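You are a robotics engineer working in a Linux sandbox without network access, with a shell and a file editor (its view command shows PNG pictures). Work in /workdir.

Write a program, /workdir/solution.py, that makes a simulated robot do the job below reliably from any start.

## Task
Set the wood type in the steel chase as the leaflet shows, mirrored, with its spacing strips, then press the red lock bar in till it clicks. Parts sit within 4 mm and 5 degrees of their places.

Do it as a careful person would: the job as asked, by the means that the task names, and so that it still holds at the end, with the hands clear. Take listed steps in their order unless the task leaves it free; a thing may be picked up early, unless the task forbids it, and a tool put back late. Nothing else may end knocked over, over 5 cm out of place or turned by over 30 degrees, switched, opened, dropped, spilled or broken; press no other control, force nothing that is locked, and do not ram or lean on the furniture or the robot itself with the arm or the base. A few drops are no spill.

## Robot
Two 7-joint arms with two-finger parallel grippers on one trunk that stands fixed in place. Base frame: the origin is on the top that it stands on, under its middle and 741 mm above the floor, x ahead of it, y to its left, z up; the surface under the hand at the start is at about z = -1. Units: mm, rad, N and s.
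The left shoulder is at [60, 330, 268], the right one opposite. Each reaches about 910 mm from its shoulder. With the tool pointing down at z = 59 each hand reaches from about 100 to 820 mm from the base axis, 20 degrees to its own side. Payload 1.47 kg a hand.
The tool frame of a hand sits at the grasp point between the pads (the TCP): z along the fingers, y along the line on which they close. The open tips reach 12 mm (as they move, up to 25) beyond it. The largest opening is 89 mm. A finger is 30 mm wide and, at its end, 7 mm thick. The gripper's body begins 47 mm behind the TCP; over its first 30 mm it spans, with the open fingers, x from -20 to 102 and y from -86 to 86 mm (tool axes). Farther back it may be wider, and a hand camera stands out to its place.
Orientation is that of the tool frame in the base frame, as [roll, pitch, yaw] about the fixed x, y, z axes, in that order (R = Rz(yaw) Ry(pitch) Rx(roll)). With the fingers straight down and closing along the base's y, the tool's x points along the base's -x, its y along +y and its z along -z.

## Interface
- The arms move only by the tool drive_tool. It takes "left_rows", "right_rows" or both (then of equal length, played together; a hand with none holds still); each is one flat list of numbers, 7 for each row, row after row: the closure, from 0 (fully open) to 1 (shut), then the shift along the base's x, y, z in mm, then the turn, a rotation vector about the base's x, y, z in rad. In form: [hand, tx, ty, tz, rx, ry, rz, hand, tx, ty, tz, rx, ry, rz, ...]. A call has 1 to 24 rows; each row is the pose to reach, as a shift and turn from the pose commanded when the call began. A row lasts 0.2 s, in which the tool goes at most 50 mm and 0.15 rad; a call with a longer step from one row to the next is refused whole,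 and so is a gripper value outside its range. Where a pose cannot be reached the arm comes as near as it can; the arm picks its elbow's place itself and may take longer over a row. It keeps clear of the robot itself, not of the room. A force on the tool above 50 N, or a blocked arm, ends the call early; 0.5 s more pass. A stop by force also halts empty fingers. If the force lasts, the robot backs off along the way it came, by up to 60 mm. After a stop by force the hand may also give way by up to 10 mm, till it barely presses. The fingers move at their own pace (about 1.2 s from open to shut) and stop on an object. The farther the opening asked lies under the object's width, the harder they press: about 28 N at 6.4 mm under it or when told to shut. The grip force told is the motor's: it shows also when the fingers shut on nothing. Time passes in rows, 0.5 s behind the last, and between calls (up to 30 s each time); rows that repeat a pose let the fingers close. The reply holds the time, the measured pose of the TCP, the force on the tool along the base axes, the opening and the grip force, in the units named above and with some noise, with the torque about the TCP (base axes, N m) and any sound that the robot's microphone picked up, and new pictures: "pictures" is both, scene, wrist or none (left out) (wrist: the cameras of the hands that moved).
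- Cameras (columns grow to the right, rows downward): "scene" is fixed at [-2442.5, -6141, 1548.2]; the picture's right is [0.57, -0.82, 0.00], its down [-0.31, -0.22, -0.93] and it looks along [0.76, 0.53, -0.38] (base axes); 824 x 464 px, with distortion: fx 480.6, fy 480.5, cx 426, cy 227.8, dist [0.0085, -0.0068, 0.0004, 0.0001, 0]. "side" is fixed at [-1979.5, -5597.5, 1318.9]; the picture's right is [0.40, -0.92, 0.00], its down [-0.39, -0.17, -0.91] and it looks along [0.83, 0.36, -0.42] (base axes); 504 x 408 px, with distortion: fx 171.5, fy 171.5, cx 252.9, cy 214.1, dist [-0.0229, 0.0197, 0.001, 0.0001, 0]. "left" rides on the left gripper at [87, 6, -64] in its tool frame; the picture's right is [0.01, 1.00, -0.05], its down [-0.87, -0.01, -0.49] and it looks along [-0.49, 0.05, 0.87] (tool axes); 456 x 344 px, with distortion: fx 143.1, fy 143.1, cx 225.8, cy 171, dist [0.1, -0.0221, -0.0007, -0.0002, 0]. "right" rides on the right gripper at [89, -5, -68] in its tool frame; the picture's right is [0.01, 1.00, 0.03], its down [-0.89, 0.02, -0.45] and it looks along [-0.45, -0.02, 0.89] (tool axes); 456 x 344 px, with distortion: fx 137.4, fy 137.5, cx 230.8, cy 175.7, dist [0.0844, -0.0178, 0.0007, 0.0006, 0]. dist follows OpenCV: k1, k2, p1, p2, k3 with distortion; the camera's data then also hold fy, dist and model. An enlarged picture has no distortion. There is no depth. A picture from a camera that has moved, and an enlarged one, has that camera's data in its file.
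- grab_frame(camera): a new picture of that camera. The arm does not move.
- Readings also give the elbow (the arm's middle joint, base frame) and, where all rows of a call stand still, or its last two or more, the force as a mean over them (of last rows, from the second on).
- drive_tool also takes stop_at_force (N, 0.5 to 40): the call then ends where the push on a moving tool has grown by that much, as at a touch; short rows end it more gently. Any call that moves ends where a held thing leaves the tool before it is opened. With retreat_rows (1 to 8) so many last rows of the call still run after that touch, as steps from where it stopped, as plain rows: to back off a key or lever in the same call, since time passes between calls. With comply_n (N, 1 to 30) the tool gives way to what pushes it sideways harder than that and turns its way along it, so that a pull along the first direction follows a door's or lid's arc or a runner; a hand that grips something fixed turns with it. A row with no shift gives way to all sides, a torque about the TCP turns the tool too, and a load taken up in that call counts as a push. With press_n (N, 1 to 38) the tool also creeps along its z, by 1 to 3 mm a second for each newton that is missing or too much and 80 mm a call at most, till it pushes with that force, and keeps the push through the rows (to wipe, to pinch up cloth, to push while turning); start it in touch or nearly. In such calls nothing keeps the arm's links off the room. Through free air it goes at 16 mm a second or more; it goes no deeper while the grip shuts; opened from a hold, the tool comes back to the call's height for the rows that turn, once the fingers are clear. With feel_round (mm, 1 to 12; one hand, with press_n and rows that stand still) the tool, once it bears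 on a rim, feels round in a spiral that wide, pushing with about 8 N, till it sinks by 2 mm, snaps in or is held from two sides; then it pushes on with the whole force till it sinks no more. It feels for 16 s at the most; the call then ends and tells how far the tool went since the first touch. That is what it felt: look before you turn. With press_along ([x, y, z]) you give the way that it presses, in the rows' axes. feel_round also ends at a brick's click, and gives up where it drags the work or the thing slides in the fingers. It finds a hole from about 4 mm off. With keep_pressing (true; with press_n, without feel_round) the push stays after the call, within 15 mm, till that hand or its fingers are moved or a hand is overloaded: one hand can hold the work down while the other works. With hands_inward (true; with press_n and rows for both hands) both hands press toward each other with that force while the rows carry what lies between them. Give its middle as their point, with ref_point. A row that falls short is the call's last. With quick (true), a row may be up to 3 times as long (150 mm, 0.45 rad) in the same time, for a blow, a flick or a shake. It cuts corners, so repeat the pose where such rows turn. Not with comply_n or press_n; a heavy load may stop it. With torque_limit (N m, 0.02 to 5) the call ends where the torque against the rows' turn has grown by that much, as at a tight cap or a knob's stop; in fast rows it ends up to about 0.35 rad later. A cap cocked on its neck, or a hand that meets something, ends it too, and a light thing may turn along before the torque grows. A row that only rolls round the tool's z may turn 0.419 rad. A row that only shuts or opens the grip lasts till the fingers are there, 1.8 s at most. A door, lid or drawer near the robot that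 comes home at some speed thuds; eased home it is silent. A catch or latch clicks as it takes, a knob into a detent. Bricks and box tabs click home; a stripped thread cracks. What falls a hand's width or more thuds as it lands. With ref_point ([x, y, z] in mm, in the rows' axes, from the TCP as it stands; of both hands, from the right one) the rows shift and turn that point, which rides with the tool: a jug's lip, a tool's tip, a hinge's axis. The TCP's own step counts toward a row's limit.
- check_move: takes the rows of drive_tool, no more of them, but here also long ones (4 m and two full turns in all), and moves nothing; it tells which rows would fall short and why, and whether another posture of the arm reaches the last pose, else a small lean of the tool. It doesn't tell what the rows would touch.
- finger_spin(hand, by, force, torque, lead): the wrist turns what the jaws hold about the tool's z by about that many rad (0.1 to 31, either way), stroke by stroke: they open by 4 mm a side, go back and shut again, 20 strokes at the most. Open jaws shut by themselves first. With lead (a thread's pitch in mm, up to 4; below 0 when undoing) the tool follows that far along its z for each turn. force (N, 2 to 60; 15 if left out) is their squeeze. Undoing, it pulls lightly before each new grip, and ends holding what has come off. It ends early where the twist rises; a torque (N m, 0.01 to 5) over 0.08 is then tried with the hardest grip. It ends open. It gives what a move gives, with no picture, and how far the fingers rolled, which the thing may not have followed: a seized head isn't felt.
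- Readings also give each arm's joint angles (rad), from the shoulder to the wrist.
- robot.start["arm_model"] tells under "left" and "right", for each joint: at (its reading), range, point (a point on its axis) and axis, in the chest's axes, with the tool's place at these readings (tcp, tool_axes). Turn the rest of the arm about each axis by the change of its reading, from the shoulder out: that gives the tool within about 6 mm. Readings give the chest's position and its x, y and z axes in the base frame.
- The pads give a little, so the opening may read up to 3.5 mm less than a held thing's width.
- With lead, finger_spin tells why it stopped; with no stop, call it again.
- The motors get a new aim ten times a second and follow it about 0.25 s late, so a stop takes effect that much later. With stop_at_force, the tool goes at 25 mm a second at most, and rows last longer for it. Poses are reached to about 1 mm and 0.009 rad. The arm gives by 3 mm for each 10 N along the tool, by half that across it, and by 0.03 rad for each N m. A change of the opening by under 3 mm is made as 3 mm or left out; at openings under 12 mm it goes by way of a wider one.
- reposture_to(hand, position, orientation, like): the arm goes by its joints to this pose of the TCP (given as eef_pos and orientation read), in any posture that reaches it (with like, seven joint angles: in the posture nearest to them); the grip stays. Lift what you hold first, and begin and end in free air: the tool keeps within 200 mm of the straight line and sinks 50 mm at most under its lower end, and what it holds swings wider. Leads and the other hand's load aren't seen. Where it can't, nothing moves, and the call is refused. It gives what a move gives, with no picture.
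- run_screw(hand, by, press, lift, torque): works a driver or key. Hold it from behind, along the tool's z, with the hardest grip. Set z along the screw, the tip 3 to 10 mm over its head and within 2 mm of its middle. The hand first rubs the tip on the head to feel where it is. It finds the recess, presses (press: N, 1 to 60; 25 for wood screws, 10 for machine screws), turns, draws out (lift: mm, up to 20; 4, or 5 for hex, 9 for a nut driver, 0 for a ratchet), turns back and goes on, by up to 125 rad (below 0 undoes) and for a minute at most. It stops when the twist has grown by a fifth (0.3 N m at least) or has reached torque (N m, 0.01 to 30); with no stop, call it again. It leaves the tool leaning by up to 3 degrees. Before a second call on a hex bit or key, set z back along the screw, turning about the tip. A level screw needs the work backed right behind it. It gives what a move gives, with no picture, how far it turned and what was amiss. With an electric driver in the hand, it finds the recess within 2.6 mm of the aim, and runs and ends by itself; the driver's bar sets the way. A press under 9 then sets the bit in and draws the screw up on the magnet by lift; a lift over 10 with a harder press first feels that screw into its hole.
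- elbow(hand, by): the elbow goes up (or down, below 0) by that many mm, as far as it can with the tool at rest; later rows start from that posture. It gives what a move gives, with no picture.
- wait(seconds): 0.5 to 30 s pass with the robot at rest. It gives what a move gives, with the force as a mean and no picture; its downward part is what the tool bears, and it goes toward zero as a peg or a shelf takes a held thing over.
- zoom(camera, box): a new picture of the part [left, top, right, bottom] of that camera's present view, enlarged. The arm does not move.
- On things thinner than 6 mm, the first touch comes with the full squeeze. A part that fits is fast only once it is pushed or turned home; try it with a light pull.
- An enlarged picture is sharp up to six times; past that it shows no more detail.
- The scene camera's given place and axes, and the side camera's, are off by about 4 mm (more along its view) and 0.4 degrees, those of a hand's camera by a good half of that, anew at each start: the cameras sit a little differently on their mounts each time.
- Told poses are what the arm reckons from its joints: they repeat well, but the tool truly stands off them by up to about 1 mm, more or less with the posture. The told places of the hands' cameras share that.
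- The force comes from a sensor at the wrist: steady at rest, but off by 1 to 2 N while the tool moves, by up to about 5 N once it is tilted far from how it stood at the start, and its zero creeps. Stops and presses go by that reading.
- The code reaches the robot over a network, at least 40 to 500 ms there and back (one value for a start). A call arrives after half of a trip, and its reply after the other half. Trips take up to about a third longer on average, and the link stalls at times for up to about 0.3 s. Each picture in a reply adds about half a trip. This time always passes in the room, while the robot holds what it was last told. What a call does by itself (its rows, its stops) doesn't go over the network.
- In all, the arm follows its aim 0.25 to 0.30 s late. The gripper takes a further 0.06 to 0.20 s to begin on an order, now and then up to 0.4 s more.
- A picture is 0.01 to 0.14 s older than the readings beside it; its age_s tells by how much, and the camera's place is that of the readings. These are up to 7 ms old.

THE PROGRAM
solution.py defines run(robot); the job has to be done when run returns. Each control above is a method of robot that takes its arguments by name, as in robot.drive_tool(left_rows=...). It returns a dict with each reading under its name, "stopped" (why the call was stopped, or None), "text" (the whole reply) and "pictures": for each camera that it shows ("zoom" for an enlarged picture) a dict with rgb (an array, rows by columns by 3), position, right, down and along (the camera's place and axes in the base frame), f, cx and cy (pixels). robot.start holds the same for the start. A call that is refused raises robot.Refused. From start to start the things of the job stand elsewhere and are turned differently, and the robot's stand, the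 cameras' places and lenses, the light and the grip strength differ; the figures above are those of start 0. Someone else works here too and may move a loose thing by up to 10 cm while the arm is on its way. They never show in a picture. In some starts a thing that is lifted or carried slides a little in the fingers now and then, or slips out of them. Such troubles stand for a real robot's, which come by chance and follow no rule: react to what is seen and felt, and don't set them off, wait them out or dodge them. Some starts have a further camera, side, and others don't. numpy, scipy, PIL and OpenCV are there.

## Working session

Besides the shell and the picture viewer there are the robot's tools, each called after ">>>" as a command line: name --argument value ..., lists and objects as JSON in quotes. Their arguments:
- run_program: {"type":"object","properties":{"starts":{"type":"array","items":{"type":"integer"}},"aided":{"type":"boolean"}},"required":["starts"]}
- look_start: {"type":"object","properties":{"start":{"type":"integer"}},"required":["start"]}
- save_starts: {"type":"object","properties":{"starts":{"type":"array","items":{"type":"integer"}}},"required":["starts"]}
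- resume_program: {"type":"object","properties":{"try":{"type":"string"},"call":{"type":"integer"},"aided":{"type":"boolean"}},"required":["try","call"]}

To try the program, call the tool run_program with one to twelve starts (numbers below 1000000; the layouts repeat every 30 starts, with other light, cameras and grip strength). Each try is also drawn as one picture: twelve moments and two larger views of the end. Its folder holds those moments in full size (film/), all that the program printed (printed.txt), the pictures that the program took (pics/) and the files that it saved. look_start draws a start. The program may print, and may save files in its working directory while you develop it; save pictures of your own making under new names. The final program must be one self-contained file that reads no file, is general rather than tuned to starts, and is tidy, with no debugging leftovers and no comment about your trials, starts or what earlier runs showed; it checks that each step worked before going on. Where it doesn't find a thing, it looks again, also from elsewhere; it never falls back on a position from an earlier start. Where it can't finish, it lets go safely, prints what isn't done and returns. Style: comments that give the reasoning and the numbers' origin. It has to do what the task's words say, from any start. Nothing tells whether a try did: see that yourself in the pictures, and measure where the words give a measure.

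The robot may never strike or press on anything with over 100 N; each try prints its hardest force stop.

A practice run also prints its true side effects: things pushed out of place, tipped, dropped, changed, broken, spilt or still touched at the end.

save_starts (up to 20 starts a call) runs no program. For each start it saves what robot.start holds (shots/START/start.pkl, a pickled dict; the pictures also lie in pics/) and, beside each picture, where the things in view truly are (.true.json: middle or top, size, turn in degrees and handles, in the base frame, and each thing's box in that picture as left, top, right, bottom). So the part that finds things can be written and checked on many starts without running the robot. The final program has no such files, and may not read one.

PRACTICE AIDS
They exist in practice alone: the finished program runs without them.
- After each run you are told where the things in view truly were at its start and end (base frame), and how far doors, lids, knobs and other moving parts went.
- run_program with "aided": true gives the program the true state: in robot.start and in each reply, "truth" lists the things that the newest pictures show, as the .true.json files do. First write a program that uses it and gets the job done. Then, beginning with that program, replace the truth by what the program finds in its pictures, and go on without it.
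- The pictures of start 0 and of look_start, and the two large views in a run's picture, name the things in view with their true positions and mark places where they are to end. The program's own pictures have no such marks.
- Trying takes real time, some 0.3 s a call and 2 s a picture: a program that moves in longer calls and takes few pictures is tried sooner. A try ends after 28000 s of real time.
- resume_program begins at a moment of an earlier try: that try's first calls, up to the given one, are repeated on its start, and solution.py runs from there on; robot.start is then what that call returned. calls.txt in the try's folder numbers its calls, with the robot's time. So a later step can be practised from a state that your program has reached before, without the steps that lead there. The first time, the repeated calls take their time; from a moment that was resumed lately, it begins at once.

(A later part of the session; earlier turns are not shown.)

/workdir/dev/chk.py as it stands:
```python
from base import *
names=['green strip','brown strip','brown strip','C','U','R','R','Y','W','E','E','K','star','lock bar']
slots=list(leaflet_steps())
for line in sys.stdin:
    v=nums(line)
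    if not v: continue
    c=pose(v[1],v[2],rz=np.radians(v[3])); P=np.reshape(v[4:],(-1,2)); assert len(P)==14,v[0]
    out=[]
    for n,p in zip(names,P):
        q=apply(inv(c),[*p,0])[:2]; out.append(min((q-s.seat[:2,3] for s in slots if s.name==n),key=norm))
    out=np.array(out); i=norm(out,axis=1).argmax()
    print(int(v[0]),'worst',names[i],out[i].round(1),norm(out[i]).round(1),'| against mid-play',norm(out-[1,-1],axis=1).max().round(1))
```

>>> run_program --starts '[3621,3652,3683,3714,3745,3776,3807,3838,3869,3904]'

```text
start 3621: the program ran to its end; ended at 1103 s after 591 calls; force stops 0; side effects: none; picture: runs/047_start3621/film.png
truly, at the start (base frame, mm): steel chase middle [238.0, 219.0, -1.0], turned -170.0 degrees; green spacing strip middle [84.0, 490.0, -3.0], turned 22.0 degrees; brown spacing strip middle [236.0, -125.0, -3.0], turned -1.0 degrees; brown spacing strip middle [210.0, 669.0, -3.0], turned 45.0 degrees; wood letter c middle [184.0, 419.0, 3.0], turned -137.0 degrees; wood letter u middle [370.0, 86.0, 3.0], turned 31.0 degrees; wood letter r middle [-19.0, 737.0, 3.0], turned 180.0 degrees; wood letter r middle [310.0, 381.0, 3.0], turned -32.0 degrees; wood letter y middle [49.0, 658.0, 3.0], turned 57.0 degrees; wood letter w middle [510.0, -197.0, 3.0], turned -64.0 degrees; wood letter e middle [444.0, 2.0, 3.0], turned -154.0 degrees; wood letter e middle [72.0, 147.0, 3.0], turned 153.0 degrees; wood letter k middle [354.0, 501.0, 3.0], turned 23.0 degrees; star block middle [240.0, 477.0, 3.0], turned 119.0 degrees; lock bar middle [361.0, -161.0, 2.0], turned 31.0 degrees; wood letter t middle [330.0, 32.0, 3.0], turned -127.0 degrees
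truly, at the end (base frame, mm): steel chase middle [238.0, 219.0, -1.0], turned -170.0 degrees; green spacing strip middle [317.0, 232.0, 1.0], turned -170.0 degrees; brown spacing strip middle [239.0, 153.0, 1.0], turned -170.0 degrees; brown spacing strip middle [229.0, 215.0, 1.0], turned 10.0 degrees; wood letter c middle [169.0, 173.0, 7.0], turned -170.0 degrees; wood letter u middle [199.0, 178.0, 7.0], turned -170.0 degrees; wood letter r middle [229.0, 183.0, 7.0], turned -170.0 degrees; wood letter r middle [261.0, 189.0, 7.0], turned -170.0 degrees; wood letter y middle [295.0, 194.0, 7.0], turned -170.0 degrees; wood letter w middle [168.0, 236.0, 7.0], turned -171.0 degrees; wood letter e middle [201.0, 242.0, 7.0], turned -170.0 degrees; wood letter e middle [225.0, 246.0, 7.0], turned -170.0 degrees; wood letter k middle [254.0, 250.0, 7.0], turned -170.0 degrees; star block middle [286.0, 256.0, 7.0], turned -170.0 degrees; lock bar middle [218.0, 279.0, 6.0], turned -170.0 degrees
The forme is set, and the lock bar has clicked.

start 3652: the program ran to its end; ended at 893 s after 489 calls; force stops 0; side effects: none; picture: runs/047_start3652/film.png
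truly, at the start (base frame, mm): steel chase middle [373.0, -119.0, -1.0], turned -83.0 degrees; green spacing strip middle [455.0, -330.0, -3.0], turned -156.0 degrees; brown spacing strip middle [468.0, 116.0, -3.0], turned 92.0 degrees; brown spacing strip middle [377.0, 336.0, -3.0], turned 109.0 degrees; wood letter c middle [257.0, -419.0, 3.0], turned -94.0 degrees; wood letter r middle [183.0, -20.0, 3.0], turned -72.0 degrees; wood letter r middle [69.0, 134.0, 3.0], turned -169.0 degrees; wood letter y middle [213.0, -124.0, 3.0], turned -29.0 degrees; wood letter w middle [250.0, 194.0, 3.0], turned 42.0 degrees; wood letter e middle [362.0, 182.0, 3.0], turned -145.0 degrees; wood letter e middle [280.0, 89.0, 3.0], turned -129.0 degrees; wood letter k middle [225.0, -343.0, 3.0], turned 111.0 degrees; star block middle [343.0, 31.0, 3.0], turned 162.0 degrees; lock bar middle [503.0, -609.0, 2.0], turned 36.0 degrees; wood letter a middle [364.0, -287.0, 3.0], turned -115.0 degrees; wood letter t middle [427.0, -397.0, 3.0], turned -93.0 degrees
truly, at the end (base frame, mm): steel chase middle [374.0, -119.0, -1.0], turned -83.0 degrees; green spacing strip middle [364.0, -40.0, 1.0], turned -83.0 degrees; brown spacing strip middle [439.0, -122.0, 1.0], turned 97.0 degrees; brown spacing strip middle [377.0, -128.0, 1.0], turned -83.0 degrees; wood letter c middle [416.0, -190.0, 7.0], turned -83.0 degrees; wood letter u middle [412.0, -160.0, 7.0], turned -83.0 degrees; wood letter r middle [405.0, -97.0, 7.0], turned -83.0 degrees; wood letter r middle [409.0, -129.0, 7.0], turned -83.0 degrees; wood letter y middle [401.0, -64.0, 7.0], turned -83.0 degrees; wood letter w middle [353.0, -189.0, 7.0], turned -83.0 degrees; wood letter e middle [349.0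, -154.0, 7.0], turned -83.0 degrees; wood letter e middle [346.0, -130.0, 7.0], turned -83.0 degrees; wood letter k middle [343.0, -102.0, 7.0], turned -83.0 degrees; star block middle [339.0, -69.0, 7.0], turned 97.0 degrees; lock bar middle [313.0, -136.0, 6.0], turned -83.0 degrees
Trying again: the R slipped out of the fingers.
Trying again: the C had to be looked for.
Trying again: the left arm has no clear way.
The forme is set, and the lock bar has clicked.

start 3683: the program ran to its end; ended at 869 s after 484 calls; force stops 0; side effects: none; picture: runs/047_start3683/film.png
truly, at the start (base frame, mm): steel chase middle [350.0, -210.0, 5.0], turned 6.0 degrees; green spacing strip middle [423.0, 162.0, 3.0], turned 124.0 degrees; brown spacing strip middle [252.0, 24.0, 3.0], turned -69.0 degrees; wood letter c middle [629.0, -471.0, 9.0], turned -11.0 degrees; wood letter u middle [298.0, 47.0, 9.0], turned -71.0 degrees; wood letter r middle [307.0, 319.0, 9.0], turned 39.0 degrees; wood letter y middle [414.0, -527.0, 9.0], turned -133.0 degrees; wood letter w middle [438.0, -11.0, 9.0], turned 6.0 degrees; wood letter e middle [419.0, -354.0, 9.0], turned 96.0 degrees; wood letter e middle [459.0, -458.0, 9.0], turned -63.0 degrees; star block middle [372.0, 4.0, 9.0], turned 86.0 degrees; lock bar middle [330.0, -695.0, 7.0], turned 172.0 degrees; wood letter t middle [379.0, -453.0, 9.0], turned -69.0 degrees; leaflet middle [613.0, -189.0, 130.0], turned -85.0 degrees; wood letter a middle [320.0, -400.0, 9.0], turned -68.0 degrees; red poster ink tin middle [672.0, 206.0, 27.0], turned -114.0 degrees
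truly, at the end (base frame, mm): steel chase middle [350.0, -210.0, 5.0], turned 6.0 degrees; green spacing strip middle [271.0, -218.0, 7.0], turned 6.0 degrees; brown spacing strip middle [353.0, -145.0, 7.0], turned -174.0 degrees; brown spacing strip middle [360.0, -206.0, 7.0], turned -174.0 degrees; wood letter c middle [422.0, -169.0, 13.0], turned 6.0 degrees; wood letter u middle [392.0, -172.0, 13.0], turned 6.0 degrees; wood letter r middle [329.0, -178.0, 13.0], turned 6.0 degrees; wood letter r middle [361.0, -175.0, 13.0], turned 6.0 degrees; wood letter y middle [295.0, -182.0, 13.0], turned 6.0 degrees; wood letter w middle [420.0, -232.0, 13.0], turned 6.0 degrees; wood letter e middle [361.0, -237.0, 13.0], turned 6.0 degrees; wood letter e middle [385.0, -235.0, 13.0], turned 6.0 degrees; wood letter k middle [333.0, -240.0, 13.0], turned 6.0 degrees; star block middle [300.0, -244.0, 13.0], turned 6.0 degrees; lock bar middle [367.0, -271.0, 12.0], turned 6.0 degrees
Trying again: the fingers met something on the way down to the brown strip.
Trying again: the W had to be looked for.
Trying again: the W slipped out of the fingers.
The forme is set, and the lock bar has clicked.

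start 3714: the program ran to its end; ended at 911 s after 438 calls; force stops 0; side effects: none; picture: runs/047_start3714/film.png
truly, at the start (base frame, mm): steel chase middle [353.0, -135.0, 0.0], turned -95.0 degrees; green spacing strip middle [479.0, -377.0, -2.0], turned 154.0 degrees; brown spacing strip middle [302.0, 44.0, -2.0], turned 18.0 degrees; brown spacing strip middle [309.0, 361.0, -2.0], turned 77.0 degrees; wood letter c middle [213.0, -424.0, 4.0], turned 46.0 degrees; wood letter u middle [409.0, 276.0, 4.0], turned -85.0 degrees; wood letter r middle [193.0, -360.0, 4.0], turned -132.0 degrees; wood letter r middle [362.0, -558.0, 4.0], turned -173.0 degrees; wood letter e middle [462.0, -596.0, 4.0], turned 82.0 degrees; wood letter k middle [481.0, 35.0, 4.0], turned 35.0 degrees; star block middle [472.0, 138.0, 4.0], turned 57.0 degrees; lock bar middle [224.0, -631.0, 3.0], turned -10.0 degrees; red poster ink tin middle [586.0, 242.0, 22.0], turned -124.0 degrees; wood letter t middle [398.0, -378.0, 4.0], turned -74.0 degrees; wood letter a middle [310.0, -364.0, 4.0], turned -92.0 degrees; leaflet middle [662.0, -170.0, 125.0], turned -88.0 degrees
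truly, at the end (base frame, mm): steel chase middle [353.0, -135.0, 0.0], turned -95.0 degrees; green spacing strip middle [359.0, -56.0, 2.0], turned -95.0 degrees; brown spacing strip middle [416.0, -151.0, 2.0], turned -95.0 degrees; brown spacing strip middle [355.0, -145.0, 2.0], turned -95.0 degrees; wood letter c middle [380.0, -213.0, 8.0], turned -95.0 degrees; wood letter u middle [383.0, -183.0, 8.0], turned -95.0 degrees; wood letter r middle [388.0, -121.0, 8.0], turned -95.0 degrees; wood letter r middle [385.0, -152.0, 8.0], turned -95.0 degrees; wood letter y middle [391.0, -87.0, 8.0], turned -95.0 degrees; wood letter w middle [319.0, -200.0, 8.0], turned -95.0 degrees; wood letter e middle [324.0, -141.0, 8.0], turned -95.0 degrees; wood letter e middle [322.0, -166.0, 8.0], turned -95.0 degrees; wood letter k middle [326.0, -112.0, 8.0], turned -95.0 degrees; star block middle [329.0, -79.0, 8.0], turned -95.0 degrees; lock bar middle [290.0, -140.0, 7.0], turned -95.0 degrees
The forme is set, and the lock bar has clicked.

start 3745: the simulator could not run this start; take another

start 3776: the program ran to its end; ended at 742 s after 430 calls; force stops 0; side effects: none; picture: runs/047_start3776/film.png
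truly, at the start (base frame, mm): steel chase middle [336.0, -127.0, 3.0], turned -94.0 degrees; green spacing strip middle [222.0, 302.0, 1.0], turned -68.0 degrees; brown spacing strip middle [399.0, 151.0, 1.0], turned -95.0 degrees; brown spacing strip middle [499.0, -166.0, 1.0], turned -93.0 degrees; wood letter c middle [455.0, 106.0, 6.0], turned -2.0 degrees; wood letter u middle [499.0, -396.0, 6.0], turned -163.0 degrees; wood letter r middle [295.0, 158.0, 6.0], turned -36.0 degrees; wood letter y middle [230.0, 161.0, 6.0], turned -2.0 degrees; wood letter w middle [70.0, 147.0, 6.0], turned -143.0 degrees; wood letter e middle [190.0, -282.0, 6.0], turned 108.0 degrees; wood letter k middle [445.0, -452.0, 6.0], turned 76.0 degrees; star block middle [319.0, -417.0, 6.0], turned -33.0 degrees; lock bar middle [439.0, -549.0, 5.0], turned 41.0 degrees; wood letter t middle [372.0, -336.0, 6.0], turned -55.0 degrees; wood letter a middle [291.0, -287.0, 6.0], turned -66.0 degrees; leaflet middle [652.0, -97.0, 127.0], turned -84.0 degrees
truly, at the end (base frame, mm): steel chase middle [336.0, -126.0, 3.0], turned -94.0 degrees; green spacing strip middle [342.0, -47.0, 5.0], turned 86.0 degrees; brown spacing strip middle [338.0, -136.0, 5.0], turned 86.0 degrees; brown spacing strip middle [400.0, -142.0, 5.0], turned 86.0 degrees; wood letter c middle [364.0, -203.0, 10.0], turned -94.0 degrees; wood letter u middle [366.0, -174.0, 10.0], turned -94.0 degrees; wood letter r middle [368.0, -143.0, 10.0], turned -94.0 degrees; wood letter r middle [371.0, -111.0, 10.0], turned -94.0 degrees; wood letter y middle [373.0, -77.0, 10.0], turned -94.0 degrees; wood letter w middle [302.0, -191.0, 10.0], turned -94.0 degrees; wood letter e middle [305.0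, -156.0, 10.0], turned -95.0 degrees; wood letter e middle [307.0, -132.0, 10.0], turned -94.0 degrees; wood letter k middle [309.0, -103.0, 10.0], turned -94.0 degrees; star block middle [312.0, -71.0, 10.0], turned -94.0 degrees; lock bar middle [273.0, -132.0, 9.0], turned -94.0 degrees
The forme is set, and the lock bar has clicked.

start 3807: the program ran to its end; ended at 732 s after 440 calls; force stops 0; side effects: none; picture: runs/047_start3807/film.png
truly, at the start (base frame, mm): steel chase middle [372.0, 75.0, -1.0], turned 88.0 degrees; green spacing strip middle [498.0, 345.0, -3.0], turned 103.0 degrees; brown spacing strip middle [340.0, 470.0, -3.0], turned 155.0 degrees; brown spacing strip middle [462.0, -227.0, -3.0], turned -118.0 degrees; wood letter c middle [134.0, -14.0, 3.0], turned -113.0 degrees; wood letter u middle [340.0, 562.0, 3.0], turned 16.0 degrees; wood letter r middle [63.0, -62.0, 3.0], turned -10.0 degrees; wood letter r middle [179.0, -360.0, 3.0], turned 69.0 degrees; wood letter y middle [317.0, 252.0, 3.0], turned -81.0 degrees; wood letter w middle [369.0, -106.0, 3.0], turned 126.0 degrees; wood letter e middle [199.0, 170.0, 3.0], turned -9.0 degrees; wood letter e middle [245.0, 351.0, 3.0], turned 132.0 degrees; wood letter k middle [307.0, -339.0, 3.0], turned 5.0 degrees; star block middle [174.0, 55.0, 3.0], turned 70.0 degrees; lock bar middle [419.0, -424.0, 2.0], turned 43.0 degrees; leaflet middle [620.0, 33.0, 124.0], turned -89.0 degrees
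truly, at the end (base frame, mm): steel chase middle [372.0, 75.0, -1.0], turned 88.0 degrees; green spacing strip middle [370.0, -5.0, 1.0], turned 88.0 degrees; brown spacing strip middle [370.0, 84.0, 1.0], turned 88.0 degrees; brown spacing strip middle [308.0, 86.0, 1.0], turned 88.0 degrees; wood letter c middle [341.0, 152.0, 7.0], turned 88.0 degrees; wood letter u middle [340.0, 121.0, 7.0], turned 88.0 degrees; wood letter r middle [338.0, 58.0, 7.0], turned 88.0 degrees; wood letter r middle [339.0, 90.0, 7.0], turned 88.0 degrees; wood letter y middle [337.0, 24.0, 7.0], turned 88.0 degrees; wood letter w middle [403.0, 140.0, 7.0], turned 88.0 degrees; wood letter e middle [401.0, 82.0, 7.0], turned 88.0 degrees; wood letter e middle [401.0, 106.0, 7.0], turned 88.0 degrees; wood letter k middle [400.0, 53.0, 7.0], turned 88.0 degrees; star block middle [399.0, 20.0, 7.0], turned 88.0 degrees; lock bar middle [435.0, 83.0, 6.0], turned 88.0 degrees
The forme is set, and the lock bar has clicked.

start 3838: the program ran to its end; ended at 736 s after 442 calls; force stops 0; side effects: none; picture: runs/047_start3838/film.png
truly, at the start (base frame, mm): steel chase middle [307.0, -94.0, -1.0], turned -102.0 degrees; green spacing strip middle [257.0, 103.0, -3.0], turned 73.0 degrees; brown spacing strip middle [363.0, -342.0, -3.0], turned -113.0 degrees; brown spacing strip middle [354.0, 399.0, -3.0], turned -91.0 degrees; wood letter c middle [256.0, 166.0, 2.0], turned 153.0 degrees; wood letter r middle [429.0, -358.0, 2.0], turned 140.0 degrees; wood letter y middle [372.0, 70.0, 2.0], turned -116.0 degrees; wood letter w middle [446.0, 79.0, 2.0], turned 74.0 degrees; wood letter e middle [481.0, -389.0, 2.0], turned 53.0 degrees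; wood letter e middle [471.0, 178.0, 2.0], turned -74.0 degrees; wood letter k middle [460.0, -181.0, 2.0], turned -85.0 degrees; star block middle [132.0, 228.0, 2.0], turned -72.0 degrees; lock bar middle [363.0, -560.0, 1.0], turned -17.0 degrees; wood letter a middle [263.0, -253.0, 2.0], turned -73.0 degrees; wood letter t middle [300.0, -328.0, 2.0], turned -101.0 degrees; leaflet middle [634.0, -81.0, 123.0], turned -96.0 degrees
truly, at the end (base frame, mm): steel chase middle [307.0, -94.0, -1.0], turned -102.0 degrees; green spacing strip middle [323.0, -16.0, 1.0], turned -102.0 degrees; brown spacing strip middle [369.0, -117.0, 1.0], turned 78.0 degrees; brown spacing strip middle [308.0, -104.0, 1.0], turned 78.0 degrees; wood letter c middle [325.0, -174.0, 6.0], turned -102.0 degrees; wood letter u middle [331.0, -145.0, 6.0], turned -102.0 degrees; wood letter r middle [337.0, -115.0, 6.0], turned -102.0 degrees; wood letter r middle [344.0, -84.0, 6.0], turned -102.0 degrees; wood letter y middle [351.0, -50.0, 6.0], turned -102.0 degrees; wood letter w middle [266.0, -155.0, 6.0], turned -101.0 degrees; wood letter e middle [273.0, -120.0, 6.0], turned -102.0 degrees; wood letter e middle [278.0, -97.0, 6.0], turned -102.0 degrees; wood letter k middle [284.0, -68.0, 6.0], turned -102.0 degrees; star block middle [290.0, -36.0, 6.0], turned 78.0 degrees; lock bar middle [244.0, -92.0, 5.0], turned -102.0 degrees
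Trying again: the lock bar slipped out of the fingers.
The forme is set, and the lock bar has clicked.

start 3869: the program ran to its end; ended at 783 s after 413 calls; force stops 0; side effects: none; picture: runs/047_start3869/film.png
truly, at the start (base frame, mm): steel chase middle [358.0, 147.0, 4.0], turned -13.0 degrees; green spacing strip middle [425.0, 383.0, 2.0], turned -177.0 degrees; brown spacing strip middle [428.0, -89.0, 2.0], turned -96.0 degrees; brown spacing strip middle [257.0, 562.0, 2.0], turned 114.0 degrees; wood letter c middle [340.0, 410.0, 8.0], turned 127.0 degrees; wood letter u middle [496.0, 542.0, 8.0], turned 39.0 degrees; wood letter r middle [344.0, -147.0, 8.0], turned 10.0 degrees; wood letter r middle [232.0, -96.0, 8.0], turned 156.0 degrees; wood letter y middle [141.0, 10.0, 8.0], turned 179.0 degrees; wood letter w middle [281.0, 318.0, 8.0], turned 93.0 degrees; wood letter e middle [315.0, 637.0, 8.0], turned 122.0 degrees; wood letter e middle [378.0, 305.0, 8.0], turned -173.0 degrees; wood letter k middle [529.0, -97.0, 8.0], turned -162.0 degrees; star block middle [346.0, 507.0, 8.0], turned 177.0 degrees; lock bar middle [208.0, -248.0, 6.0], turned 2.0 degrees; leaflet middle [632.0, 180.0, 129.0], turned -85.0 degrees
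truly, at the end (base frame, mm): steel chase middle [358.0, 147.0, 4.0], turned -13.0 degrees; green spacing strip middle [280.0, 165.0, 6.0], turned 167.0 degrees; brown spacing strip middle [381.0, 208.0, 6.0], turned 167.0 degrees; brown spacing strip middle [368.0, 148.0, 6.0], turned -13.0 degrees; wood letter c middle [439.0, 164.0, 12.0], turned -13.0 degrees; wood letter u middle [409.0, 170.0, 12.0], turned -13.0 degrees; wood letter r middle [379.0, 177.0, 12.0], turned -13.0 degrees; wood letter r middle [348.0, 184.0, 12.0], turned -13.0 degrees; wood letter y middle [315.0, 192.0, 12.0], turned -13.0 degrees; wood letter w middle [416.0, 105.0, 12.0], turned -13.0 degrees; wood letter e middle [383.0, 112.0, 12.0], turned -13.0 degrees; wood letter e middle [360.0, 118.0, 12.0], turned -13.0 degrees; wood letter k middle [331.0, 124.0, 12.0], turned -13.0 degrees; star block middle [299.0, 131.0, 12.0], turned -13.0 degrees; lock bar middle [354.0, 84.0, 11.0], turned -13.0 degrees
The forme is set, and the lock bar has clicked.

start 3904: the program ran to its end; ended at 956 s after 507 calls; force stops 0; side effects: none; picture: runs/047_start3904/film.png
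truly, at the start (base frame, mm): steel chase middle [245.0, -228.0, 6.0], turned -178.0 degrees; green spacing strip middle [436.0, -367.0, 4.0], turned -85.0 degrees; brown spacing strip middle [231.0, 275.0, 4.0], turned -19.0 degrees; brown spacing strip middle [462.0, 74.0, 4.0], turned 20.0 degrees; wood letter c middle [144.0, 138.0, 9.0], turned -73.0 degrees; wood letter u middle [426.0, -676.0, 9.0], turned 106.0 degrees; wood letter r middle [329.0, 95.0, 9.0], turned -92.0 degrees; wood letter r middle [307.0, -538.0, 9.0], turned 60.0 degrees; wood letter y middle [414.0, -21.0, 9.0], turned -89.0 degrees; wood letter w middle [161.0, 76.0, 9.0], turned 3.0 degrees; wood letter e middle [222.0, -528.0, 9.0], turned 113.0 degrees; wood letter e middle [233.0, -62.0, 9.0], turned 38.0 degrees; wood letter k middle [419.0, -159.0, 9.0], turned -103.0 degrees; star block middle [174.0, -75.0, 9.0], turned -108.0 degrees; lock bar middle [538.0, -610.0, 8.0], turned 85.0 degrees; leaflet middle [625.0, -180.0, 130.0], turned -87.0 degrees
truly, at the end (base frame, mm): steel chase middle [245.0, -228.0, 6.0], turned -178.0 degrees; green spacing strip middle [325.0, -226.0, 8.0], turned 2.0 degrees; brown spacing strip middle [236.0, -231.0, 8.0], turned 2.0 degrees; brown spacing strip middle [238.0, -293.0, 8.0], turned -178.0 degrees; wood letter c middle [171.0, -264.0, 13.0], turned -178.0 degrees; wood letter u middle [201.0, -263.0, 13.0], turned -178.0 degrees; wood letter r middle [232.0, -262.0, 13.0], turned -178.0 degrees; wood letter r middle [264.0, -261.0, 13.0], turned -178.0 degrees; wood letter y middle [298.0, -260.0, 13.0], turned -178.0 degrees; wood letter w middle [178.0, -201.0, 13.0], turned -179.0 degrees; wood letter e middle [212.0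, -200.0, 13.0], turned -178.0 degrees; wood letter e middle [236.0, -200.0, 13.0], turned -178.0 degrees; wood letter k middle [265.0, -199.0, 13.0], turned -178.0 degrees; star block middle [298.0, -198.0, 13.0], turned -178.0 degrees; lock bar middle [233.0, -166.0, 12.0], turned -178.0 degrees
The forme is set, and the lock bar has clicked.
```

```bash
cd /workdir/dev; cp ../solution.py final_candidate2.py; python chk.py <<'E'
3621 238 219 -170 317 232 239 153 229 215 169 173 199 178 229 183 261 189 295 194 168 236 201 242 225 246 254 250 286 256 218 279
3652 374 -119 -83 364 -40 439 -122 377 -128 416 -190 412 -160 405 -97 409 -129 401 -64 353 -189 349 -154 346 -130 343 -102 339 -69 313 -136
3683 350 -210 6 271 -218 353 -145 360 -206 422 -169 392 -172 329 -178 361 -175 295 -182 420 -232 361 -237 385 -235 333 -240 300 -244 367 -271
3714 353 -135 -95 359 -56 416 -151 355 -145 380 -213 383 -183 388 -121 385 -152 391 -87 319 -200 324 -141 322 -166 326 -112 329 -79 290 -140
3776 336 -126 -94 342 -47 338 -136 400 -142 364 -203 366 -174 368 -143 371 -111 373 -77 302 -191 305 -156 307 -132 309 -103 312 -71 273 -132
3807 372 75 88 370 -5 370 84 308 86 341 152 340 121 338 58 339 90 337 24 403 140 401 82 401 106 400 53 399 20 435 83
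3838 307 -94 -102 323 -16 369 -117 308 -104 325 -174 331 -145 337 -115 344 -84 351 -50 266 -155 273 -120 278 -97 284 -68 290 -36 244 -92
3869 358 147 -13 280 165 381 208 368 148 439 164 409 170 379 177 348 184 315 192 416 105 383 112 360 118 331 124 299 131 354 84
3904 245 -228 -178 325 -226 236 -231 238 -293 171 -264 201 -263 232 -262 264 -261 298 -260 178 -201 212 -200 236 -200 265 -199 298 -198 233 -166
E
```

```text
3621 worst C [ 1.9 -0.7] 2.1 | against mid-play 2.2
3652 worst C [ 1.6 -1. ] 1.9 | against mid-play 1.7
3683 worst C [ 1.9 -0.8] 2.0 | against mid-play 1.4
3714 worst W [ 1.7 -0.2] 1.7 | against mid-play 1.5
3776 worst W [ 1.2 -1.4] 1.8 | against mid-play 1.5
3807 worst C [ 1.9 -0.3] 1.9 | against mid-play 2.3
3838 worst W [2.2 0.6] 2.3 | against mid-play 2.0
3869 worst brown strip [-1.3 -0.4] 1.4 | against mid-play 2.4
3904 worst lock bar [-0.2 -1.4] 1.4 | against mid-play 2.1
```

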